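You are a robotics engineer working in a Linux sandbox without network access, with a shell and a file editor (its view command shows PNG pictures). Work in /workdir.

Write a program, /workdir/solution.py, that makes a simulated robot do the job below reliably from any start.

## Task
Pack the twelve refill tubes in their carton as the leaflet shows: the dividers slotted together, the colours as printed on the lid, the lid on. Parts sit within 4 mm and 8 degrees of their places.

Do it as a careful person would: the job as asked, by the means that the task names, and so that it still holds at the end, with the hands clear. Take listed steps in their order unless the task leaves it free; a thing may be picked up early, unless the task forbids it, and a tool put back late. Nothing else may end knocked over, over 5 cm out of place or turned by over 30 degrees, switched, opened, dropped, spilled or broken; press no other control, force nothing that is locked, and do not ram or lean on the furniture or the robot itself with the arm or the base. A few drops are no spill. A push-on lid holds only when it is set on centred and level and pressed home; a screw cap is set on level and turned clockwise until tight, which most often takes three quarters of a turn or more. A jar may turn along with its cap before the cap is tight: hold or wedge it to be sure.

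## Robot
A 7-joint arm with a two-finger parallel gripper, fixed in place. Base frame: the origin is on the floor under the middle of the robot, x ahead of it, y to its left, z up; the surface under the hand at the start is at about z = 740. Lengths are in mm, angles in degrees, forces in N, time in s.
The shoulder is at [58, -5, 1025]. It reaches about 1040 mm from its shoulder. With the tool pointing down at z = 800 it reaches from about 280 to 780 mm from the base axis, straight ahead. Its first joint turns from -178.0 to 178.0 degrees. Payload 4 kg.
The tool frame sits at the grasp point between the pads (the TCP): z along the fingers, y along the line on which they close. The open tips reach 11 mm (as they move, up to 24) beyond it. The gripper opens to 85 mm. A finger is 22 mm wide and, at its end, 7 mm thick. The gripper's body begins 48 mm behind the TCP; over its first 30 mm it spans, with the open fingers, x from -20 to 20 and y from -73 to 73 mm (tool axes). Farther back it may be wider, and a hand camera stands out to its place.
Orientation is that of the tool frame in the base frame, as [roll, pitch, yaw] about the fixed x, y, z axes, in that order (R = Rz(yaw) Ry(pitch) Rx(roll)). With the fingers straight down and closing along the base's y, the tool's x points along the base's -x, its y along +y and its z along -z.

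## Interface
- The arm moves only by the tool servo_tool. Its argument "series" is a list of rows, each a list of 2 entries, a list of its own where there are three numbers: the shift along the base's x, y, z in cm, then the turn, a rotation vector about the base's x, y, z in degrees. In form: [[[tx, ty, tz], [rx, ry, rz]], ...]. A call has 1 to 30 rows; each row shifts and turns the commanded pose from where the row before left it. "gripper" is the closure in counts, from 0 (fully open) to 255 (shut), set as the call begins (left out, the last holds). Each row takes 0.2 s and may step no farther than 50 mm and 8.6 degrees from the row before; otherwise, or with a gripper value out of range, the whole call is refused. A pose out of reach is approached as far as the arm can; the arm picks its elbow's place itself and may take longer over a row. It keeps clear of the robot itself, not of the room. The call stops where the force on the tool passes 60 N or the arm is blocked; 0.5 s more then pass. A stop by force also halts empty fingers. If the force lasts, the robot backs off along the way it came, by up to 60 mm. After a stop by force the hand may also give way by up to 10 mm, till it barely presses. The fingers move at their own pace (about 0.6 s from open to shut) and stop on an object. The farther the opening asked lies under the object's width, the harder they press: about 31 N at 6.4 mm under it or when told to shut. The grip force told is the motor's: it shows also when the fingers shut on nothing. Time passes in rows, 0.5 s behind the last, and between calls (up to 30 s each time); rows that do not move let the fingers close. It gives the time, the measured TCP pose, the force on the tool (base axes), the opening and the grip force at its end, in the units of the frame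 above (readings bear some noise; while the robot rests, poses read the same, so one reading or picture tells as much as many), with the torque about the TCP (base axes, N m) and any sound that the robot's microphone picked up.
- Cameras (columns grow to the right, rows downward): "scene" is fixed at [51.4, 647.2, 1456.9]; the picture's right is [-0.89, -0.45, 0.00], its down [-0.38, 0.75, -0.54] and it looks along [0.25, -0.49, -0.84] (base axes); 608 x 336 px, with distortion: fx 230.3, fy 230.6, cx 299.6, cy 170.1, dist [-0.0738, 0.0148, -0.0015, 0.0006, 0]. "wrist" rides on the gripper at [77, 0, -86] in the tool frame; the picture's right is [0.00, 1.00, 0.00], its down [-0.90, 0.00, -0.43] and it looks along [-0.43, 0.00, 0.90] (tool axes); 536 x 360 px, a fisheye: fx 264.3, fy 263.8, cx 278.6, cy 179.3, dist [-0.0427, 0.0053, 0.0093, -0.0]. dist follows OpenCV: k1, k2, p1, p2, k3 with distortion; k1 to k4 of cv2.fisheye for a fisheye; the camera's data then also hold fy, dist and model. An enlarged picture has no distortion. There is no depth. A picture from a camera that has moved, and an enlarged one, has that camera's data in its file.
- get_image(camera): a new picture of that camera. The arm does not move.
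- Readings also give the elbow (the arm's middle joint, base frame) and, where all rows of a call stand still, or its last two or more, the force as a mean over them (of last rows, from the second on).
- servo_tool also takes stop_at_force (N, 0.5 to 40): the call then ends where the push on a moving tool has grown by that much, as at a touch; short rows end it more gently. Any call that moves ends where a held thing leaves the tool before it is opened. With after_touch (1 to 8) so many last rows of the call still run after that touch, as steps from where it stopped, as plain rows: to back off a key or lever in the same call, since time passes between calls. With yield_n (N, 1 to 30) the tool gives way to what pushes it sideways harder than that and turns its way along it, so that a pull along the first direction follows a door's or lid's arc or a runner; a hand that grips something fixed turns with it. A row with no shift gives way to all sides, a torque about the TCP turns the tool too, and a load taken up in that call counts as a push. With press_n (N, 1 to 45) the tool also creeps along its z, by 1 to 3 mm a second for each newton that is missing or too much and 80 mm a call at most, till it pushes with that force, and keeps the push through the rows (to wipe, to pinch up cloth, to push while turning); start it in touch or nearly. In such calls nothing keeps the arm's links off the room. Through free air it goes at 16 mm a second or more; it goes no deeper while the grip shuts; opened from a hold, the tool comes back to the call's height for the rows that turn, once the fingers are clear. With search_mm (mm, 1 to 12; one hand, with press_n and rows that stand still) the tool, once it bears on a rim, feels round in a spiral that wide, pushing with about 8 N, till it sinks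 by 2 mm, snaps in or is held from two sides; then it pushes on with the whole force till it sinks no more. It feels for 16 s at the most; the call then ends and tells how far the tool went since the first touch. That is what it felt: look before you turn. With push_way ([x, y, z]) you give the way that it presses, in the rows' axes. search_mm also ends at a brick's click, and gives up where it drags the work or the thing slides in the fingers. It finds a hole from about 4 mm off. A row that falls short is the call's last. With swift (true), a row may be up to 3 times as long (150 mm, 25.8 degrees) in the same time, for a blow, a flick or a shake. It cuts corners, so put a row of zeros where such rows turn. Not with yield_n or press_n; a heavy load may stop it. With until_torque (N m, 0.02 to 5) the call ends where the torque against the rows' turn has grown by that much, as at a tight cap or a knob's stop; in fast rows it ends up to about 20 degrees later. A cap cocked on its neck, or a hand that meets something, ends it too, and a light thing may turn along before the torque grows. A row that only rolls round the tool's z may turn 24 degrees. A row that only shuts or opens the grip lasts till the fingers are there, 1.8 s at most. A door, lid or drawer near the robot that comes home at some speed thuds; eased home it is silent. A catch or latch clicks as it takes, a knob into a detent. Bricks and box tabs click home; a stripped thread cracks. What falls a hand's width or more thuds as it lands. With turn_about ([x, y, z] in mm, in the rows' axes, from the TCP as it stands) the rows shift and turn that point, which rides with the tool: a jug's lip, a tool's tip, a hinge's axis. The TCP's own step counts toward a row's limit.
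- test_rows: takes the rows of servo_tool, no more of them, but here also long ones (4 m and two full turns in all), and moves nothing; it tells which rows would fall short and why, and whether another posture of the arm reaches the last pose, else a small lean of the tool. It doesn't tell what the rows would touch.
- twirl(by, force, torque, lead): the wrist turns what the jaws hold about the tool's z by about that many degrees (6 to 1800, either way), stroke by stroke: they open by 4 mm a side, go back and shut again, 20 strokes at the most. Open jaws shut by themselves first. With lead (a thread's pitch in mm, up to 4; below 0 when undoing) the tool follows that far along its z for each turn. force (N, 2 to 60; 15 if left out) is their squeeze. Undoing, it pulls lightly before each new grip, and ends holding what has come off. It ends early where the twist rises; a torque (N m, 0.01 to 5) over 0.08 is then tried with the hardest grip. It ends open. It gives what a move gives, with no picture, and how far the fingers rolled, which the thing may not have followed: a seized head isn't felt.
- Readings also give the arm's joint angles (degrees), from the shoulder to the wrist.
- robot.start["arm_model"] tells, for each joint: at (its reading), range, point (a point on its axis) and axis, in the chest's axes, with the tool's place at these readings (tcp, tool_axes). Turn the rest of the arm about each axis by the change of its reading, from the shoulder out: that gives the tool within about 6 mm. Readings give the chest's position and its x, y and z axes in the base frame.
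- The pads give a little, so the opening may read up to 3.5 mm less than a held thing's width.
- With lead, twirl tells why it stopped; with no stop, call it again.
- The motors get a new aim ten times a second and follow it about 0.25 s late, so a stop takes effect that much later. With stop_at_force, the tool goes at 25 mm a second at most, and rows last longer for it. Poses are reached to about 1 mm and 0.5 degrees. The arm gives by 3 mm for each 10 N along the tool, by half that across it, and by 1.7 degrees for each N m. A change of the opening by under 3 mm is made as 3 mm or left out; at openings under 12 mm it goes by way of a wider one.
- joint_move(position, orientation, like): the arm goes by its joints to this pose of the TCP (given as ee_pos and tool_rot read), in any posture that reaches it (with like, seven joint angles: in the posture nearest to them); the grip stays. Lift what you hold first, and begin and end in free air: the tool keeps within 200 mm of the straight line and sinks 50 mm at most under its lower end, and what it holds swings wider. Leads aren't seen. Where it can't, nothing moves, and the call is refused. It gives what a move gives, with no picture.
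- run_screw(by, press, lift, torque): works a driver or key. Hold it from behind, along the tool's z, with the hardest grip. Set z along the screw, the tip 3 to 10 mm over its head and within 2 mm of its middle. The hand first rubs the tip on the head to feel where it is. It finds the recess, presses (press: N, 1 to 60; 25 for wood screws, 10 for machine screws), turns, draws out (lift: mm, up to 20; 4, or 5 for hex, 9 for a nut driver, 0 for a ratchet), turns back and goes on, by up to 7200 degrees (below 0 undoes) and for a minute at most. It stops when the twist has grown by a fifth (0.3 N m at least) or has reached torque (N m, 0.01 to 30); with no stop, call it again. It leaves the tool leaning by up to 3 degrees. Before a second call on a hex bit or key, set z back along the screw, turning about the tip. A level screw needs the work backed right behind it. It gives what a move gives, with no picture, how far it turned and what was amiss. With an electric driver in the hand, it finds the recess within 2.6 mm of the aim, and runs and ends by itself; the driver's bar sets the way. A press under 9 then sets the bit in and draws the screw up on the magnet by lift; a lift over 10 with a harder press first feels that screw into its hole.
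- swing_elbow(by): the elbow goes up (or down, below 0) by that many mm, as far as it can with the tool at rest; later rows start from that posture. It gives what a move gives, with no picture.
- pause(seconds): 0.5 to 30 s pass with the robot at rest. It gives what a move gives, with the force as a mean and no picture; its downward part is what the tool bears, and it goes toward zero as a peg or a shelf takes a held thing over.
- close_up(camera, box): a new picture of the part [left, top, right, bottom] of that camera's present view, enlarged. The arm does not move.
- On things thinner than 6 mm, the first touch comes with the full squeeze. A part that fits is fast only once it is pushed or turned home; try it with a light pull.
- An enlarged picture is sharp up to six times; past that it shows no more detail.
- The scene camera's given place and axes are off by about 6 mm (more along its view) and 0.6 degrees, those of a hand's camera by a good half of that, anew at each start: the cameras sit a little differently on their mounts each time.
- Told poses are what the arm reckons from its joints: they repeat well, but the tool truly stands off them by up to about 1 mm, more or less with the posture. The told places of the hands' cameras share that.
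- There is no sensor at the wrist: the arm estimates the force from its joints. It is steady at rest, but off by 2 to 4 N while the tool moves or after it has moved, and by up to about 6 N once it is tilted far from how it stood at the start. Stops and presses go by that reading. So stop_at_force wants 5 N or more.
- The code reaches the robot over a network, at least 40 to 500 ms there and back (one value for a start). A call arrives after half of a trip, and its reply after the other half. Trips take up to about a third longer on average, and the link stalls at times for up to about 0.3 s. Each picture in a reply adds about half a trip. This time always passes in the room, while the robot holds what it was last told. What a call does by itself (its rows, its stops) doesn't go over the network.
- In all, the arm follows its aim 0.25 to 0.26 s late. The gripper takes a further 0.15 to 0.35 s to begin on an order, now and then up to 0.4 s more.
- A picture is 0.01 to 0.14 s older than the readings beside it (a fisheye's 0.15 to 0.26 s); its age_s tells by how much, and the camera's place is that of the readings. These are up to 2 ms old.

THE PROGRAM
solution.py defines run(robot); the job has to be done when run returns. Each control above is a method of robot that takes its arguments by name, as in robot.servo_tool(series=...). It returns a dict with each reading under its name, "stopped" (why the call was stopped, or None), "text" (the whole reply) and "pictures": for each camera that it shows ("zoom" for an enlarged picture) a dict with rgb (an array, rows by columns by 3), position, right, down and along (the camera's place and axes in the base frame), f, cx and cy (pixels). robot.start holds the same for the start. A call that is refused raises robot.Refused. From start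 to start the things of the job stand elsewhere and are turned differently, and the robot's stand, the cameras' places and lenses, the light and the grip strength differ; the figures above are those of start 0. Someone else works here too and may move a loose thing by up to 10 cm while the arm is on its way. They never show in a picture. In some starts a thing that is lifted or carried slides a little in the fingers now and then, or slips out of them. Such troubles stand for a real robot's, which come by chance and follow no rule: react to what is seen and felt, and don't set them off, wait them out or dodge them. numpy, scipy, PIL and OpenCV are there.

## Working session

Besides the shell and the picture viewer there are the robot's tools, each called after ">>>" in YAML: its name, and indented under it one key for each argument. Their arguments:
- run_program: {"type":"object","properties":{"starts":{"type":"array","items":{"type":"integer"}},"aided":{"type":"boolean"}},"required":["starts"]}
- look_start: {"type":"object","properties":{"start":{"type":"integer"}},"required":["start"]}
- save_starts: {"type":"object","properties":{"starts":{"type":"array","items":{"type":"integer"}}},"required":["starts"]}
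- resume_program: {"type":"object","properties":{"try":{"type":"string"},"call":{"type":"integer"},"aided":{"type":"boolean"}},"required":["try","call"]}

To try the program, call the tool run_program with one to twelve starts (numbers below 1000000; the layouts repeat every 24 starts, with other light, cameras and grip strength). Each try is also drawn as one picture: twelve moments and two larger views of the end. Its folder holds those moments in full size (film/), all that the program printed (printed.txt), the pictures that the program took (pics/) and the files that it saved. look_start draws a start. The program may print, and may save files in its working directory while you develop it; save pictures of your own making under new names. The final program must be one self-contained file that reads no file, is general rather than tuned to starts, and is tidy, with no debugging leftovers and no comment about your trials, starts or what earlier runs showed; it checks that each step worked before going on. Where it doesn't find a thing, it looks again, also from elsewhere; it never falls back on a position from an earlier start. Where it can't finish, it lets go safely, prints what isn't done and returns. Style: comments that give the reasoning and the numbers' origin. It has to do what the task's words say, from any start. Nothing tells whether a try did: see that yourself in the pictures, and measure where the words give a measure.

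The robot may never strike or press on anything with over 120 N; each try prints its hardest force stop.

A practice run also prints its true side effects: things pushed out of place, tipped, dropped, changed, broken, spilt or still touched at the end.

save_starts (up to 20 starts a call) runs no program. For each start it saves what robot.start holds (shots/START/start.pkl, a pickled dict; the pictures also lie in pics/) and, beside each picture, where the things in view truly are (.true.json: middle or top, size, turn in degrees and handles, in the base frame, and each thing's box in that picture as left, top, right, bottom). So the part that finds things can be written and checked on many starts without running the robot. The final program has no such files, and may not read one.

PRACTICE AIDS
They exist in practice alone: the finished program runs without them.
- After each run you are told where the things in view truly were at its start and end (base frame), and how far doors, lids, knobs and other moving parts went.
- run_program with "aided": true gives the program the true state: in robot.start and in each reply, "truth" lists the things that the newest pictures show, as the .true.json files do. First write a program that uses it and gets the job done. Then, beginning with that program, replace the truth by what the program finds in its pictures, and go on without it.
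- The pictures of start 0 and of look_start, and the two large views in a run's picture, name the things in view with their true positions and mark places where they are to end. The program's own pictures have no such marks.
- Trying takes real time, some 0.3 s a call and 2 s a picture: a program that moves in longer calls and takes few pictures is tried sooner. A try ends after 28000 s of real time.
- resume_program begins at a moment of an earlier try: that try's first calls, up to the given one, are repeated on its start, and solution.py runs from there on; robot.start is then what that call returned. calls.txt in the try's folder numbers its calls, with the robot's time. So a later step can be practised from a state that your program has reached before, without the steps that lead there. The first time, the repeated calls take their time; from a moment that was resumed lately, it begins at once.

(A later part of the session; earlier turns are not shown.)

```bash
cd /workdir; sed -n 1,460p src/i_parts.py
```

```text
# ---------------------------------------------------------------- grips

SLIDES = (0, 11, 22, 33)    # first guesses at how far a part has slid down the 37 mm long pads


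class Grip(Pose):
    """The tool's pose in a part's frame, with the openings at which it holds, comes near and lets go."""

    def __init__(self, pose, width, spread, release):
        super().__init__(pose.p, pose.R)
        self.width, self.spread, self.release = width, spread, release

    def at(self, pose):
        return Grip(pose, self.width, self.spread, self.release)

    def down_to(self, z):
        """Sunk till the hand's lowest corner is at this height of the part."""
        low = min(lowest(hand_boxes(opening), self) for opening in (self.width, self.spread))
        return self.at(self.shifted(UP * (z - low)))


def pinch(at, openings, lean, across=0.0, beyond=0.0):
    """A grip from above that closes along the part's y, with the fingertips `beyond` a point. The hand
    leans by `lean` about that line, and then by `across` about the part's length."""
    axes = turn((across, 0, 0)) @ hand_axes(0, lean)
    return Grip(Pose(at + axes[:, 2] * (beyond - tip_reach(openings[0])), axes), *openings)


# ---------------------------------------------------------------- the things, as the job knows them

def spun(pose, angle):
    return pose.nudged([0, 0, 0, 0, 0, angle])


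def stands(pose):
    return pose.tilt < 10


class Thing:
    """`pose` is where it was last seen and `known` whether it is taken to be there still. In its own
    frame, `shape` is points on it and `body` a box round it."""
    pose = None
    known = packed = lost = False
    fringe = 0.0

    def __init__(self, bench):
        self.bench = bench

    def free(self, pose):
        return FLAT

    def match(self, sights, guess, free=None):
        """Fits it in the three nearest sights; gives what `fit` gives."""
        sights = sorted((s for s in sights if s.sees(guess(self.shape[::5])).mean() > 0.1),
                        key=lambda s: np.linalg.norm(s.pose.p - guess.p))[:3] or sights[:1]
        # The first search spans 5 mm to each side, which is less than the way to any like edge.
        span = np.clip(5 * sights[0].focal[0] / np.linalg.norm(sights[0].pose.p - guess.p), 4, 10)
        pose, agree, visible = fit(sights, self.outline, guess, free or self.free(guess), (span, 4, 2), self.fringe)
        LOG('  fit', self.name, guess.local(pose.p), turn_of(guess.R.T @ pose.R), agree, visible, self.plausible(agree, visible))
        return pose, agree, visible

    def best_match(self, sights, guesses, free=None):
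        return max((self.match(sights, guess, free) for guess in guesses), key=lambda match: match[1].sum())

    def confirm(self, sights, guess, free=None):
        """The pose fitted from a guess; None if the sights do not bear it out."""
        pose, agree, visible = self.match(sights, guess, free)
        return pose if self.plausible(agree, visible) else None

    def has_left(self, sight):
        """Whether a picture from close by, which may show little of it, speaks against its pose."""
        far = np.linalg.norm(self.pose.p - sight.pose.p)
        before = [tube.corners() for tube in self.bench.loose()
                  if tube.known and np.linalg.norm(tube.pose.p - sight.pose.p) < far]
        pose, agree, visible = self.match([sight.without(before)], self.pose)
        if self.plausible(agree, visible):
            return np.linalg.norm(pose.p - self.pose.p) > 4
        return visible.sum() >= 15 and agree.sum() < 0.35 * visible.sum()

    def note(self, pose):
        """Takes a new pose, the same way round as before, or None for 'not there'."""
        self.known = pose is not None
        if pose:
            self.pose = spun(pose, 180) if self.pose and pose.R[:, 0] @ self.pose.R[:, 0] < 0 else pose
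            self.lost = False

    def now(self):
        return self.bench.carton.pose * self.place if self.packed else self.pose

    def corners(self, pose=None, margin=0.0):
        return (pose or self.now())(box_corners(self.body[0, 0] - margin, self.body[0, 1] + margin))

    def covers(self, point):
        return self.pose is not None and bool((np.abs(self.pose.local(point)) < self.body[0, 1])[:2].all())


class Leaflet(Thing):
    shape = (sheet_of(LEAFLET[0] + 5, LEAFLET[1] / 2, 0, 12) + (0, LEAFLET[1] / 2, 0)) @ turn((90 - LEAFLET[2], 0, 0)).T
    body = np.array([[shape.min(0), shape.max(0)]])

    def search(self, sights, plan):
        bench = self.bench
        pose, score = search_leaflet(sights, plan, bench.table, bench.reach.polar(bench.carton.pose.p)[1])
        LOG('search leaflet', pose, score)
        self.note(pose if score > 0.5 else None)


class Rack(Thing):
    """Its frame is level with the tops of its dividers; it is found by them."""

    def __init__(self, bench, half_length, half_width):
        super().__init__(bench)
        self.body = np.array([[(-half_length, -half_width, -RACKED), (half_length, half_width, RACK_HEIGHT - RACKED)]])
        self.shape = np.vstack([sheet_of(half_length, half_width, RACK_HEIGHT - RACKED, 4),
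                                rectangle(half_length, half_width, RACK_HEIGHT / 2 - RACKED)])

    def dividers(self):
        return [divider for divider in self.bench.dividers if divider.rack is self and divider.racked]

    def refresh(self, sights):
        """Brings it up to date, if the sights show it; it is light, and a mishap may have shifted it."""
        if self.pose and any(sight.sees(self.pose(self.shape * (1, 1, 0))).mean() > 0.9 for sight in sights):
            racked = self.dividers()
            for divider in racked:
                divider.note(divider.confirm(sights, divider.pose))
            if not racked:
                plan = Plan(self.pose.p, 200, 1.5)
                on_table = self.bench.inset(plan.xy) > -35
                pose, score = search_rack(sights, plan, self.bench.table, self.body[0, 1, :2], on_table)
                LOG('search rack', pose, score)
                self.note(pose if score > 0.6 else self.pose)
            elif not all(divider.known for divider in racked):
                self.search(sights, Plan(self.pose.p, 250))

    def search(self, sights, plan):
        """Looks for all the dividers that are left in it at once, which tells them from any other line."""
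        bench, racked = self.bench, self.dividers()
        half_length, slots = racked[0].half_length, np.array([d.slot for d in racked])
        others = [(thing.pose, thing.body[0, 1]) for thing in bench.dividers + [bench.carton, bench.lid]
                  if thing.known and not thing.packed and thing not in racked]
        yaws = np.arange(-90, 90, 200 / half_length) + (self.pose.yaw if self.pose else 0)
        guess, score = search_dividers(sights, plan, bench.table, half_length, slots - slots.mean(), yaws, others)
        LOG('search', racked[0].name, guess, score)
        for divider, slot in zip(racked, slots - slots.mean()):
            divider.note(divider.confirm(sights, guess.nudged([0, slot, 0, 0, 0, 0])) if score > 0.3 else None)


class Part(Thing):
    """A thing to be handled. `places` are where its kind goes, in the carton's frame, and `play` how far off
    it can be while in one. The fingers may be made to let go `drop` short of it, and a touch that comes
    earlier than `leeway` means that it has missed. When it falls it ends near one of its `postures`, and
    by the carton or no farther off than `strays_by`; it is then believed in from a likeness of `likely` on."""
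    place = None
    look_from, strays_by, likely = 10.0, 250.0, 0.3

    def turns(self, pose):
        """The turns about its own z that leave it the same."""
        return (0, 180)

    def settled(self, grip):
        """The grip as it is once the fingers have closed."""
        return grip

    def depth_to_spare(self, grip):
        """How far short of a grip the fingers may be stopped, by something lying beside it, and still take it."""
        return 0.0

    def approach(self, pose, grip):
        """The way from which the hand comes for the last 30 mm."""
        return UP

    def is_ready(self):
        return stands(self.pose)

    def steady(self):
        """Whether it lies so that, if it is missed, it will have been moved and not upset."""
        return False

    def astray(self):
        """Out of its usual place, where it may be in the way or be upset."""
        return not self.is_ready() or self.bench.carton.covers(self.pose.p)

    def rank(self, place):
        """Parts nearest the carton go first, so that none is carried over the others."""
        return np.linalg.norm(self.pose.p - self.bench.carton.pose.p)

    def off(self, place):
        return np.abs((self.bench.carton.pose * place).local(self.pose.p))

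    def sits(self, place):
        return self.known and self.pose.tilt < 3 and (self.off(place) < self.play).all()

    def tops(self):
        """Points that fingertips may rest over to slide it along, each with a cost."""
        return [(0.0, self.pose(self.body[0].mean(0)))]

    def strokes(self, shift):
        """Ways to slide it, as (cost, the hand's axes, the stroke). The hand leans outward for more reach, or
        away from what the part is drawn off."""
        towards = self.bench.reach.polar(self.pose.p)[1], bearing(-shift)
        for yaw, (lean, toward) in product(range(0, 360, 15), [(0, 0), *product(range(10, 61, 10), towards)]):
            yield 0.5 * lean, hand_axes(bearing(shift) + yaw, lean, toward), shift

    def pushes(self):
        """Ways to push it once it has fallen, as (one of its own axes, how far)."""
        return []

    def asides(self):
        """Poses to let go of it in when nothing better can be reached, to be taken anew from where it falls."""
        return []

    def from_above(self, sight):
        """Its pose as it shows just before it is taken; None if it is not there."""
        return self.confirm([sight], self.pose)

    def in_hand(self, sight, believed):
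        """Where it is in the fingers, if a picture tells that better than the way it was taken."""
        return None

    def face_shown(self, eyes):
        return 1.0

    def candidates(self, sight, random, count=8000):
        """Strewn on its colour, in and near its postures, on the table and up to the rim's height over it."""
        table, half = self.bench.table, np.ptp(self.body[0], axis=0) / 2
        pixels = np.argwhere(sight.fields[self.colour] * sight.clear > 0.6)[:, ::-1]
        spots = sight.on_level(pixels, table + 25)[:, :2]
        strayed, by_carton = (np.linalg.norm(spots - thing.pose.p[:2], axis=1) for thing in (self, self.bench.carton))
        pixels = pixels[(strayed < self.strays_by) | (by_carton < 200)]
        if not len(pixels):
            return []
        axes = jolted(random.choice(self.postures, count), random.uniform(0, 360, (count, 1)) * UP)
        axes = jolted(axes, random.normal(0, 20, (count, 3)) * random.integers(0, 2, (count, 1)))
        heights = table + np.abs(axes[:, 2]) @ half + random.uniform(-35, CARTON[2], count).clip(0)
        return zip(sight.on_level(random.choice(pixels, count), heights), axes)

    def lookalikes(self):
        return []

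    def at_rest(self, sights, pose):
        """A fallen one's fitted pose, put right where the pictures leave it open."""
        return pose

    def bared(self, sight):
        """A copy of the sight without the things that look like it."""
        return sight.without([thing.corners(margin=1.0) for thing in self.lookalikes()
                              if thing is not self and thing.pose and not thing.lost])

    def grounded(self, pose, within):
        """On the table or the carton's floor, unless it is higher than that by more than `within`."""
        gap = lowest(self.body, pose) - self.bench.table - FLOOR * self.bench.carton.covers(pose.p)
        return pose.shifted(-UP * gap) if gap < within else pose

    def search_fallen(self, sights, look_round):
        self.search_places(sights)
        if not self.known:
            self.search_anyhow(sights, look_round)

    def search_places(self, sights):
        """It may have fallen into one of the carton's free places."""
        for place in self.places:
            if not self.known and not self.bench.packed_at(place):
                self.note(self.confirm(sights, self.bench.carton.pose * place))

    def search_anyhow(self, sights, look_round):
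        """Looks for it in any pose: first in these sights, then from close by."""
        bench = self.bench
        guesses, score = hunt([self.bared(sight) for sight in sights], self, bench.carton)
        LOG('hunt', self.name, *guesses[:1], score)
        if score < self.likely - 0.05:
            return
        sights = look_round(guesses[0](self.body[0].mean(0)), 45)
        for rack in bench.racks:
            rack.refresh(sights)
        sights = [self.bared(sight) for sight in sights]
        guesses, score = hunt(sights, self, bench.carton)
        LOG('hunt', self.name, *guesses[:1], score)
        if score > self.likely:
            pose, agree, visible = self.best_match(sights, guesses, FREE)
            kept = self.likeness(sights, pose) / score
            LOG('fallen', pose, agree, visible, kept)
            if agree.sum() >= max(30, 0.5 * visible.sum()) and kept > 0.6:
                self.note(self.grounded(self.at_rest(sights, pose), 4))

    def likeness(self, sights, pose):
        return likeness(sights, self, self.bench.carton, pose.p[None], pose.R[None])[0]


class Carton(Part):
    """It is only ever lifted to tip out a divider that the hand cannot get at."""
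    name = "carton"
    outline = staticmethod(carton_outline)
    body = np.array([[CARTON * (-1, -1, 0), CARTON]])
    shape = np.vstack([rectangle(RIM[0] + d, RIM[1] + d, CARTON[2], 3) for d in (-1, 1.5)]
                      + [rectangle(*RIM, z, 6) for z in (58, 45, 30, 15)]
                      + [line((-130, v, FLOOR + DIVIDER_HEIGHT), (130, v, FLOOR + DIVIDER_HEIGHT)) for v in (-43, 43)])

    @staticmethod
    def plausible(agree, visible):
        """A side and an end fix it; a rim in front of a lit wall may not show."""
        sharp = agree >= np.maximum(7, 0.5 * visible)
        return agree.sum() >= max(25, 0.55 * visible.sum()) and sharp[:2].any() and sharp[2:].any()

    def search(self, sights, plan):
        """At first the camera is not calibrated, so each sight is tried alone and at any distance. Later a
        divider can pass for an end, so both ends have to show."""
        guess, score = search_carton(sights, plan, self.bench.table)
        LOG('search carton', guess, score)
        if self.pose:
            pose, agree, visible = self.best_match(sights, [self.pose, guess])
            self.note(pose if self.plausible(agree, visible) and agree[2:].min() >= 10 else None)
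        elif score > 0.15:
            pose = next(filter(None, (self.confirm([sight], guess, LEVEL) for sight in sights[::-1])), None)
            self.note(pose and Pose((*pose.p[:2], guess.p[2]), pose.R))

    def has_left(self, sight):
        """From so near the rim may be too dim to trace, but the mat must not show within it."""
        inside = self.pose(sheet_of(*RIM - 8, CARTON[2]))
        mat = sample(sight.fields["mat"], sight.project(inside))[sight.sees(inside)]
        pose = self.confirm([sight], self.pose)
        LOG('has left', len(mat), mat.sum() / max(len(mat), 1))
        return np.linalg.norm(pose.p - self.pose.p) > 4 if pose else mat.sum() > 0.08 * len(mat)

    def stays(self, sights):
        """Whether the packed tubes' caps bear out its pose. They may stand 2.5 mm off their cells' middles."""
        found = [(tube.confirm(sights, tube.now()), tube.now()) for tube in self.bench.tubes]
        offsets = [np.linalg.norm(seen.p - due.p) for seen, due in found if seen]
        return len(offsets) >= 5 and np.median(offsets) < 4

    def hides(self, points, eye):
        """Whether the way from each point to the eye passes a wall before it has risen to the rim."""
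        points, eye = self.pose.local(points), self.pose.local(eye)
        rise = (eye - points) * np.maximum(CARTON[2] - points[..., 2:], 0) / np.maximum(eye[2] - points[..., 2:], 1)
        foot, middle, top = ((np.abs(points + share * rise)[..., :2] < RIM).all(-1) for share in (0, 0.5, 1))
        return (foot != middle) | (foot != top)

    def fills(self, points):
        """Whether each point is within 3 mm of a wall's face, or in a packed divider."""
        local = self.pose.local(points)
        filled = (np.abs((RIM - np.abs(local[..., :2])).min(-1)) < 4.5) & (local[..., 2] < CARTON[2])
        for divider in self.bench.dividers:
            if divider.packed:
                own = divider.place.local(local)
                filled |= ((divider.body[0, 0] - 2 * ACROSS < own) & (own < divider.body[0, 1] + 2 * ACROSS)).all(-1)
        return filled

    def search_fallen(self, sights, look_round):
        """It is of use only upright, as `search` finds it."""

    def steady(self):
        return True

    def from_above(self, sight):
        """Its ends hardly show from over a side wall, and do not matter for the grip."""
        return None if self.has_left(sight) else self.pose

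    def turns(self, pose):
        return (0,)

    def grips(self, pose):
        """By a long wall, near the middle, with the tips 3 mm over the grooves. The more the hand leans, the less
        it has to point upward when the carton is tipped."""
        for x, side, yaw, lean in product((0, -25, 25), (-1, 1), (0, 180), (40, -40, 30, -30, 20)):
            grip = pinch((0, 0, 0), Divider.FACES, lean).down_to(FLOOR + DIVIDER_HEIGHT + 3)
            yield 0.3 * abs(x) + 40 - abs(lean), grip.at(Pose.flat(x, side * RIM[1], 0, yaw) * grip)

    def rests(self):
        return [self.pose], []


class Divider(Part):
    """`slot` is its offset across its rack."""
    FACES, EDGES = (DIVIDER_THICKNESS, 17.0, 12.0), (DIVIDER_HEIGHT, 49.0, 46.0)
    SHORT_PLACES = [Pose.flat(u, 0, FLOOR + DIVIDER_HEIGHT, 90) for u in PITCH * np.arange(-2, 3)]
    play = (20, 3, 3)           # the walls fix it lengthwise, and hide its ends
    drop, leeway = 22.0, 30.0   # on a groove's mouth it would stop 40 short
    postures = [turn((tilt, 0, 0)) for tilt in (90, 45, 0)]
    colour = "plate"

    def __init__(self, bench, rack, half_length, slot):
        super().__init__(bench)
        self.rack, self.half_length, self.slot = rack, half_length, slot
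        self.body = np.array([[(-half_length, -1.5, -DIVIDER_HEIGHT), (half_length, 1.5, 0)]])
        self.shape = np.vstack([rectangle(half_length, 1.5, z) for z in np.linspace(0, -DIVIDER_HEIGHT, 6)])
        if half_length == SHORT:
            self.name, self.places = "short divider", self.SHORT_PLACES
            self.notches, self.holds = line((0, 0, -3), (0, 0, 3 - NOTCH), 2), (0, -20, 20)
        else:
            self.name, self.places, self.look_from = "long divider", [Pose(UP * (FLOOR + DIVIDER_HEIGHT))], 60.0
            self.notches = np.vstack([line((u, 0, 3 - DIVIDER_HEIGHT), (u, 0, -3 - NOTCH), 2)
                                      for u in PITCH * np.arange(-2, 3)])
            self.holds = PITCH * np.array([-0.5, 0.5, -1.5, 1.5])

    def outline(self, sight, pose):
        """In the carton the walls hide the ends."""
        if pose.tilt > 0.1:
            return plate_outline(self.half_length, sight, pose, self.bench.carton)
        return divider_outline(self.half_length)[:2 if self.bench.carton.covers(pose.p) else 4]

    def confirm(self, sights, guess, free=None):
        """An end that is not found may lie beyond the search, and the other be a false one; so it is tried shifted."""
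        match = self.match(sights, guess, free)
        if self.plausible(*match[1:]) and (match[1][2:] < 0.5 * match[2][2:]).any():
            match = self.best_match(sights, [match[0].nudged([x, 0, 0, 0, 0, 0]) for x in (0, -6, 6, -12, 12)], free)
        return match[0] if self.plausible(*match[1:]) else None

    @staticmethod
    def plausible(agree, visible):
        return agree[:2].sum() >= max(12, 0.6 * visible[:2].sum()) and (agree[2:].sum() >= 3 or visible[2:].sum() < 5)

    @property
    def racked(self):
        """Unless it has been taken out, or was seen elsewhere."""
        if self.packed or self.lost or self is self.bench.held or self.pose and self.bench.carton.covers(self.pose.p):
            return False
        return not self.pose or self.is_ready() and abs(self.pose.p[2] - self.bench.table - RACKED) < 3

    def note(self, pose):
        """One in its rack tells where that is, unless it has fallen in, maybe into another slot."""
        fell = self.lost
        super().note(pose)
        if pose and self.racked:
            if self.rack.pose and self.pose.R[:, 0] @ self.rack.pose.R[:, 0] < 0:
                self.pose = spun(self.pose, 180)
            if fell:
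                self.slot = RACK_PITCH * round(self.rack.pose.local(self.pose.p)[1] / RACK_PITCH)
            else:
                self.rack.note(self.pose.nudged([0, -self.slot, 0, 0, 0, 0]))

    def in_slot(self):
        return self.rack.pose.nudged([0, self.slot, 0, 0, 0, 0])

    def is_ready(self):
        return self.pose.tilt < 0.1

    def steady(self):
        return self.racked

    def astray(self):
        return not self.racked

    def search(self, sights, plan):
        """The edge of one that lies looks like the top of one that stands; after a fall its face has to show too."""
        if self.racked:
            self.rack.search(sights, plan)
            return
        pose = self.confirm(sights, self.in_slot() if self.lost else self.pose)
        self.note(None if pose and self.lost and self.likeness([self.bared(s) for s in sights], pose) < 0.3 else pose)

    def from_above(self, sight):
        """One that has fallen may stand on its head. The right way up, a short one has a notch in the middle of
        its top edge and the long one has none; in a notch the light drops to about half."""
        pose = super().from_above(sight)
        if not pose or self.racked or self.bench.carton.covers(pose.p):
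            return pose
        edge = pose(line((-14, 0, 0), (14, 0, 0), 0.5))
        light = sample(sight.fields["light"], sight.project(edge))
        notched = light[18:-18].min() < 0.8 * np.median(light)
```

```bash
cd /workdir; sed -n 460,838p src/i_parts.py
```

```text
        notched = light[18:-18].min() < 0.8 * np.median(light)
        return self.overturned(pose) if sight.sees(edge).all() and notched != (self.half_length == SHORT) else pose

    @staticmethod
    def overturned(pose):
        return pose.nudged([0, 0, -DIVIDER_HEIGHT, 0, 180, 0])

    def search_fallen(self, sights, look_round):
        """In a groove its face hardly shows, so it is only taken to be there if it is seen nowhere else."""
        self.search_anyhow(sights, look_round)
        self.search_places(sights)

    def lookalikes(self):
        """Tubes too, as they may stand in front of it; packed dividers show only thin edges."""
        return [part for part in self.bench.parts if not part.packed] + [self.bench.leaflet]

    def bared(self, sight):
        """In front of the carton it shows only by its hue, which is 0.06 to 0.15 yellower than the walls'."""
        card, hue = sight.fields["card"], sight.fields["hue"]
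        carton = sight.clear - sight.without([self.bench.carton.corners()]).clear
        walls = np.percentile(np.append(hue[carton * card > 0.5], 0.5), 40)
        share = np.maximum(1 - carton, ramp(hue - walls, 0.03, 0.08))
        sight = super().bared(sight)
        sight.fields = {**sight.fields, "plate": share * card, "lit plate": share * sight.fields["lit card"]}
        return sight

    def probes(self, eyes):
        """Card inside its border, and none 3.5 mm beside that as each eye sees it, even edge on."""
        inside, outside = [], []
        for points, along, out in borders(self.half_length, self.half_length / 4):
            beside = unit(np.cross(along, eyes - points))
            inside.append(points - 3 * out)
            outside.append(points + 3.5 * beside * np.sign(beside @ out)[..., None])
        return [("plate", np.vstack(inside), 0.55), ("plate", np.concatenate(outside, -2), -0.45)]

    def face_shown(self, eyes):
        return np.abs(unit(eyes - self.body[0].mean(0))[:, 0, 1]) + 0.02

    def at_rest(self, sights, pose):
        """Upright if it nearly stands, till `from_above` tells better. Else turned so that the notches are
        where they show; and flat if it nearly is or that fits about as well, since the pictures tell its slope
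        to about 10 degrees only."""
        ways = pose, self.overturned(pose)
        if min(way.tilt for way in ways) < 7:
            pose = min(ways, key=lambda way: way.tilt)
            upright, racked = Pose.flat(*pose.p, pose.yaw), self.bench.table + RACKED
            return Pose.flat(*pose.p[:2], racked, pose.yaw) if abs(pose.p[2] - racked) < 4 else upright
        notches = np.vstack([way(self.notches) for way in ways])
        pose = min(ways, key=lambda way: sum(sample(s.fields["lit plate"], s.project(way(self.notches))).sum()
                                             for s in sights if s.sees(notches).mean() > 0.7))
        middle = self.body[0].mean(0)
        axes = aligning(pose.R[:, 1] * np.sign(pose.R[2, 1]), UP) @ pose.R
        flat, agree, _ = self.match(sights, self.grounded(Pose(pose(middle) - axes @ middle, axes), 8))
        level = abs(pose.R[2, 1]) > np.cos(np.radians(12))
        return flat if level or agree.sum() > 0.85 * self.match(sights, pose, FREE)[1].sum() else pose

    def grips(self, pose):
        """By the faces, as deep as the rack allows, for it may slide, or less deep where another lies against
        it; the long one over a cell, between two notches."""
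        if pose.tilt > 0.1:
            yield from self.odd_grips
            return
        for x, lean, across in product(self.holds, range(-40, 41, 8), range(-9, 10, 3)):
            grip = pinch((x, 0, 0), self.FACES, lean, across)
            for shy in (0, 6, 13, 20) if abs(lean) <= 16 and not across else (0,):
                cost = 0.2 * abs(lean) + 4 * abs(across) + 0.15 * abs(x) + 1.5 * shy
                yield cost, grip.down_to(RACK_HEIGHT - RACKED + 0.5 + shy)

    @cached_property
    def odd_grips(self):
        """One that leans is taken by its faces, from any side where it stands out, with the tips 5 mm or more
        inside its border; one that lies, by its long edges, beside the notches. Where the tips cannot pass its
        lower face, flat ones would climb over the 3 mm edge; so the hand leans, and takes it with their corners."""
        grips, length, ends = [], self.half_length, (13 - self.half_length, self.half_length - 13)
        entries = [*product((0, *ends), (0, -DIVIDER_HEIGHT)),
                   *product((-length, length), DIVIDER_HEIGHT * np.array([0, -0.5, -1]))]
        for (x, z), lean, depth in product(entries, range(-180, 180, 20), (22, 14, 8)):
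            entry = Pose((x, 0, z), turn((0, lean, 0)))
            if (np.abs(entry(-UP * depth) - self.body[0].mean(0)) < (length - 5, 1, DIVIDER_HEIGHT / 2 - 5)).all():
                for across in (0, -10, 10, -20, 20):
                    grip = pinch(-UP * depth, (DIVIDER_THICKNESS, 17.0 + abs(across) / 2, 12.0), 0, across)
                    grips.append((0.15 * abs(lean) + 0.3 * abs(across) + 22 - depth, grip.at(entry * grip)))
        face = Pose((0, 0, -DIVIDER_HEIGHT / 2), turn((-90, 0, 0)))
        for x, yaw in product([x for x in (*self.holds, *ends) if x], (0, 180)):
            edgewise = [(0.3 * abs(lean) + 0.5 * abs(across),
                         pinch((x, 0, 0), self.EDGES, lean, across, 6.5 + 20 * np.tan(np.radians(abs(across)))))
                        for lean, across in product((0, -20, 20, -40, 40), (0, -15, 15))]
            edgewise += [(15 + 0.8 * abs(abs(lean) - 45), pinch((x, 0, 0), self.EDGES, lean).down_to(-2.0))
                         for lean in (-45, 45, -35, 35, -25, 25)]
            grips += [(cost + 4 * abs(x) / length, grip.at(spun(face, yaw) * grip)) for cost, grip in edgewise]
        return [(cost, grip) for cost, grip in grips if clearance(hand_boxes(grip.width)[8:], grip, self.shape) > 3]

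    def tops(self):
        spots = product((0, -self.half_length / 2, self.half_length / 2), (0, -10, 10, -20, 20))
        return [(0.2 * abs(x) + 0.3 * abs(z), self.pose((x, 0, z - DIVIDER_HEIGHT / 2))) for x, z in spots]

    def pushes(self):
        return product((-ALONG, ALONG), (15, 27, 110))

    def settled(self, grip):
        """Held by the faces, it lines up with the pads, however they stood."""
        if grip.width > DIVIDER_THICKNESS:
            return grip
        axes = aligning(grip.R[:, 1] * np.sign(grip.R[1, 1]), ACROSS) @ grip.R
        tips = grip(UP * tip_reach(grip.width)) * (1, 0, 1)
        return grip.at(Pose(tips - axes[:, 2] * tip_reach(grip.width), axes))

    def depth_to_spare(self, grip):
        """Stopped by its top edge, they would be the whole depth short."""
        return -lowest(hand_boxes(grip.width), grip) - 10 if self.is_ready() else 0.0

    def approach(self, pose, grip):
        """Straight up out of a slot; else along the fingers, and in its own plane if they take it by the faces."""
        if pose.tilt < 0.1:
            return UP
        return -pose.R @ unit(grip.R[:, 2] * (1, grip.width > DIVIDER_THICKNESS, 1))

    def clear_of_all(self, poses):
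        points = self.bench.obstacles(self)
        return [pose for pose in poses
                if clearance(self.body, pose, points) > 20 and self.bench.inset(self.corners(pose)).min() > 0]

    def asides(self):
        """Flat, or with one edge on the table and leaning so far that it falls flat."""
        poses = []
        for spot, yaw, (slope, roll) in product(self.bench.free_spots(self, 3), range(0, 360, 45),
                                                [(0, 0), *product([55], range(0, 360, 45))]):
            axes = turn((0, 0, yaw)) @ turn((90 - slope, 0, 0)) @ turn((0, roll, 0))
            poses.append(self.grounded(Pose(spot - axes @ self.body[0].mean(0), axes), np.inf))
        return self.clear_of_all(poses)

    def rests(self):
        """Standing on its edge where there is room, else in its slot; and, on the way there from lying flat,
        leaning at 45 degrees on a rack and past its corner."""
        bench, slope, props = self.bench, 45.0, []
        stood = self.clear_of_all(Pose.flat(*spot[:2], bench.table + DIVIDER_HEIGHT, yaw)
                                  for spot, yaw in product(bench.free_spots(self, 10), range(0, 180, 30)))
        for rack, side, end in product(bench.racks, (0, 90, 180, 270), (-1, 1)):
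            along, out = np.abs(rack.body[0, 1] @ turn((0, 0, side)))[:2]
            if rack.known and along > self.half_length / 2:
                x = end * max(along + 36 - self.half_length, 0)
                edge = spun(rack.pose, side).nudged([x, out, RACK_HEIGHT - RACKED, 90 - slope, 0, 0])
                props.append(edge.nudged([0, 1.5, DIVIDER_HEIGHT - RACK_HEIGHT / np.sin(np.radians(slope)), 0, 0, 0]))
        return stood[:15] or [self.in_slot()], [pose for pose in props if bench.inset(self.corners(pose)).min() > -15]


class Tube(Part):
    play = (9, 9, 3)
    drop, leeway = 34.0, 36.0   # on the dividers it would stop 40 short
    fringe = 0.7                # blur mixes its colour with the ground's, so the mask ends up to a pixel early
    postures, strays_by = [turn((0, 90, 0))], np.inf
    body = np.array([[(-TUBE_RADIUS, -TUBE_RADIUS, -TUBE_HEIGHT / 2), (TUBE_RADIUS, TUBE_RADIUS, TUBE_HEIGHT / 2)]])
    shape = np.vstack([ring(TUBE_RADIUS, 32) + UP * z for z in (30, 18, 6, -6, -18, -30)] + [ring(8, 8) + UP * 30])
    places = [Pose((dot[0], np.sign(dot[1]) * ROW, FLOOR + TUBE_HEIGHT / 2)) for dot in lid_dots()]

    def __init__(self, bench, colour):
        super().__init__(bench)
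        self.colour, self.name = colour, colour + " tube"

    def free(self, pose):
        return UPRIGHT if stands(pose) else FLAT

    def outline(self, sight, pose):
        """In a cell only the cap shows."""
        carton = self.bench.carton
        in_cell = stands(pose) and carton.covers(pose.p) and pose.p[2] < carton.pose.p[2] + TUBE_HEIGHT
        return tube_outline(self.colour, sight, pose)[:1 if in_cell else 3]

    @staticmethod
    def plausible(agree, visible):
        """Glare may hide the cap's edge, and another tube the foot."""
        if agree[1:].sum() >= max(20, 0.85 * visible[1:].sum()):
            return True
        return agree.sum() >= max(8, 0.5 * visible.sum()) and agree[0] >= 0.25 * visible[0]

    def search(self, sights, plan):
        """Brings all loose tubes of this colour up to date, as far as the sights show the plan's square."""
        bench = self.bench
        tubes = [tube for tube in bench.loose(self.colour) if tube is not bench.held]
        # The lid's dots and a lying tube can look like a standing one.
        blinds = [bench.carton, bench.lid]
        lying = [tube.pose.p for tube in tubes if tube.known and not stands(tube.pose)]
        found = [self.confirm(sights, guess) for guess in search_tubes(sights, plan, bench.table, self.colour)
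                 if not any(thing.known and thing.covers(guess.p) for thing in blinds)
                 and all(np.linalg.norm(guess.p - p) > 45 for p in lying)]
        found, unseen = [pose for pose in found if pose], []
        for tube in tubes:
            same = [pose for pose in found if tube.known and np.linalg.norm(pose.p - tube.pose.p) < 20]
            found = [pose for pose in found if pose not in same]
            if same:
                tube.note(same[0])
                continue
            if tube.known and plan.covers(tube.pose.p) and any(s.sees(tube.pose(tube.shape)).all() for s in sights):
                seen = tube.confirm(sights, tube.pose)
                tube.note(seen)
                if seen:
                    continue
            unseen.append(tube)
        # A tube more than expected is one that was lost, or else one that came here from out of sight.
        for pose in found:
            if unseen:
                tube = min(unseen, key=lambda t: (t.known, np.linalg.norm(t.pose.p - pose.p) if t.pose else 500))
                if tube.lost and not tube.surely_stands(sights, pose):
                    continue
                if not tube.known or np.linalg.norm(tube.pose.p - pose.p) < 130:
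                    tube.note(pose)
                    unseen.remove(tube)

    def surely_stands(self, sights, pose):
        """One that fell may lean on something with its cap where a standing one's would be; its foot tells."""
        _, agree, visible = self.match(sights, pose)
        return agree[1:].sum() >= max(10, 0.7 * visible[1:].sum())

    def in_hand(self, sight, believed):
        """Only after a clear slide, and only if both cap and foot show: one alone leaves its distance open."""
        pose, agree, _ = self.best_match([sight], [believed.shifted(-UP * slide) for slide in SLIDES], SHIFT)
        return pose if agree[0] >= 4 and agree[1:2].sum() >= 8 and np.linalg.norm(pose.p - believed.p) > 7 else None

    def note(self, pose):
        """How a standing one is turned does not matter."""
        super().note(Pose(pose.p) if pose and stands(pose) else pose)

    def lookalikes(self):
        return [tube for tube in self.bench.tubes if tube.colour == self.colour] + [self.bench.lid, self.bench.leaflet]

    def probes(self, eyes):
        """The pale base tells its foot from its cap."""
        coloured = np.vstack([ring(12, 6) + UP * z for z in (-19, -4, 11, 26)])
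        return [(self.colour, coloured, 0.77), ("base", ring(9, 6) - UP * 27, 0.23)]

    def at_rest(self, sights, pose):
        """With its y level, so that the fingers close level too."""
        y = unit(np.cross(UP, pose.R[:, 2]) + 1e-6)
        return Pose(pose.p, np.column_stack([np.cross(y, pose.R[:, 2]), y, pose.R[:, 2]]))

    def turns(self, pose):
        return range(0, 360, 10) if stands(pose) or pose.tilt > 170 else (0, 180)

    def grips(self, pose):
        """Deep, for it may slide by 23 mm; by the cap alone where there is no room for that. A lying one is
        taken with the hand leaning toward its cap, so that it can be stood up with a lean the other way; one
        that is upside down is taken from its foot, to be laid down."""
        width = 2 * TUBE_RADIUS
        if stands(pose):
            for depth, lean in product((28, 18, 11, 6), range(0, 51, 10)):
                grip = pinch(UP * (TUBE_HEIGHT / 2 - depth), (width, 48.0 if depth > 11 else 37.0, 36.5), lean)
                yield 0.3 * lean + 28 - depth, grip
        else:
            for z, lean, spread in product((0, 12, -12), range(-180, 180, 10), (48.0, 38.0)):
                grip = pinch(UP * z, (width, spread, 40.0), lean, 0, 6)
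                yield 0.2 * abs(abs(lean) - 45) + 0.2 * abs(z) + 0.5 * (48 - spread), grip

    def settled(self, grip):
        """Held from its foot, it is taken to be turned so that the fingers will close level when it lies."""
        square = wrap(90 - bearing(grip.R[:, 1]), 180) if grip.R[2, 2] > 0 else 0
        return grip.at(Pose.flat(0, 0, 0, square) * grip)

    def rank(self, place):
        """Far ones are held askew, which the carton's middle leaves more room for than its ends."""
        return self.bench.reach.polar(self.pose.p)[0] * (1 if abs(place.p[0]) > 2.2 * PITCH else -1)

    def tops(self):
        return [(0.0, self.pose.p + UP * (TUBE_HEIGHT / 2 if stands(self.pose) else TUBE_RADIUS))]

    def strokes(self, shift):
        """A standing one tips over unless the fingers bear on the trailing side of its cap. So their width lies
        along the stroke and leans by 3 degrees into it; any lean for reach goes across it."""
        if not stands(self.pose):
            yield from super().strokes(shift)
            return
        for aside, across, flip in product(range(-48, 49, 12), range(-15, 16, 3), (0, 180)):
            way = bearing(shift) + aside
            axes = turn(across * heading(way)) @ hand_axes(way + flip, 3, way)
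            yield 0.5 * abs(aside) + abs(across), axes, heading(way) * (shift @ heading(way))

    def rests(self):
        """Standing on a free spot; and, on the way there, lying with the cap toward the robot."""
        spots = self.bench.free_spots(self)
        return ([Pose(spot + UP * TUBE_HEIGHT / 2) for spot in spots],
                [Pose(spot + UP * TUBE_RADIUS, turn((0, 0, self.bench.reach.polar(spot)[1] + by)) @ self.postures[0])
                 for spot, by in product(spots, (180, 135, -135))])


class Lid(Part):
    name = "lid"
    play = (4, 4, 2.5)
    drop, leeway = 0.0, 14.0    # on the rim it would stop 24 short
    look_from = 25.0
    likely = 0.15               # nothing else has its print, and leaning away it shows little of that
    outline = staticmethod(lid_outline)
    body = np.array([[(-LID[0], -LID[1], -LID[2]), (LID[0], LID[1], 0)]])
    shape = np.vstack([sheet_of(*LID[:2], 0, 8), rectangle(*LID[:2], -14), sheet_of(*BAR[:2], BAR[2], 4)])
    places = [Pose(UP * (CARTON[2] + 2.5))]
    colours = home = None
    pressed = False

    @staticmethod
    def plausible(agree, visible):
        """Shifted by one dot it would match as well, but for the dots at one end."""
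        shown = np.flatnonzero(visible >= 8)
        return agree.sum() >= max(30, 0.6 * visible.sum()) and (agree[shown] < 0.25 * visible[shown]).sum() < 2

    def free(self, pose):
        return FLAT if pose.tilt < 0.01 else FREE

    def search(self, sights, plan):
        """Flat on the table, unless it has fallen: then it may lie on something."""
        if not self.lost:
            guess, score = search_lid(sights, plan, self.bench.table + LID[2], np.arange(0, 180, 4))
            LOG('search lid', guess, score)
            pose = self.confirm(sights, guess) if score > 0.4 else None
            self.colours = self.colours or pose and read_lid(sights, pose)
            self.note(self.colours and pose)
            self.home = self.pose if self.known else self.home

    def is_ready(self):
        return True

    def steady(self):
        return self.pose.tilt < 0.01

    def sits(self, place):
        return self.pressed and super().sits(place)

    def approach(self, pose, grip):
        return pose.R[:, 2]

    def tops(self):
        """Beside the handle, on the robot's side."""
        spots = self.pose([(0, -42, 0), (0, 42, 0), (-90, 0, 0), (90, 0, 0)])
        return [(0.0, min(spots, key=lambda spot: self.bench.reach.polar(spot)[0]))]

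    def pushes(self):
        """Downhill, off what it leans on."""
        return [(axis, 45) for axis in (ALONG, -ALONG, ACROSS, -ACROSS) if self.pose.R[2] @ axis < -0.15]

    def in_hand(self, sight, believed):
        """It may have slid, and its bar may have turned square with pads that leaned."""
        closing = believed.R.T @ sight.tool.R[:, 1]
        bar = Pose(UP * (BAR[2] - 5))
        square = believed * bar.nudged([0, 0, 0, np.degrees(np.arctan(closing[2] / closing[1])), 0, 0]) * bar.inverse()
        guesses = [pose.shifted(-UP * slide) for pose in (believed, square) for slide in SLIDES[:3]]
        pose, agree, visible = self.best_match([sight], guesses, FREE)
        return pose if self.plausible(agree, visible) else None

    def candidates(self, sight, random, count=30):
        """Three spots, each taken for one of the four dots of its colour, fix a pose."""
        spots, dots, camera = printed_dots(sight), lid_dots(), sight.pose
        for _ in range(count if len(spots) >= 3 else 0):
            colours, rays = zip(*(spots[k] for k in random.permutation(len(spots))[:3]))
            marks = np.array([ray[:2] / ray[2] for ray in rays])
            for points in product(*(dots[np.array(self.colours) == colour] for colour in colours)):
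                _, turns, shifts = cv2.solveP3P(np.array(points), marks, np.eye(3), None, cv2.SOLVEPNP_AP3P)
                for vector, shift in zip(turns, shifts):
                    pose = camera * Pose(shift.ravel(), turn(np.degrees(vector.ravel())))
                    if pose.R[2, 2] > 0.2 and 0 < pose.p[2] - self.bench.table < 150:
                        yield pose(self.body[0].mean(0)), pose.R

    def probes(self, eyes):
        """The white squares tell its dots from the packed tubes' caps."""
        return [("dot", np.vstack([dot + ring(8, 3) for dot in lid_dots()]), 0.55),
                ("white", np.vstack([dot + ring(21, 8)[1::4] for dot in lid_dots()]), 0.45)]

    def turns(self, pose):
        """Either way round only if the print reads the same both ways."""
        return (0, 180) if self.colours == self.colours[::-1] else (0,)

    def grips(self, pose):
        """Across the handle's bar, with the tips 2 mm over the lid."""
        yaws = {0, 180} - set(self.turns(pose)[1:])
        for x, yaw, lean, across in product((0, -20, 20), yaws, range(-40, 41, 10), range(-35, 36, 7)):
            grip = pinch((x, 0, 0), (2 * BAR[1], 34.0, 30.0), lean, across).down_to(2.0)
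            # Leaning across, the pads are to be centred on the bar, not their tips.
            off = grip.p[1] + grip.R[1, 2] * (BAR[2] - 5 - grip.p[2]) / grip.R[2, 2]
            centred = grip.at(Pose.flat(0, 0, 0, yaw) * grip.shifted((0, -off, 0)))
            yield 0.2 * abs(lean) + 0.6 * abs(across) + 0.2 * abs(x), centred

    def rests(self):
        return [self.home], []
```

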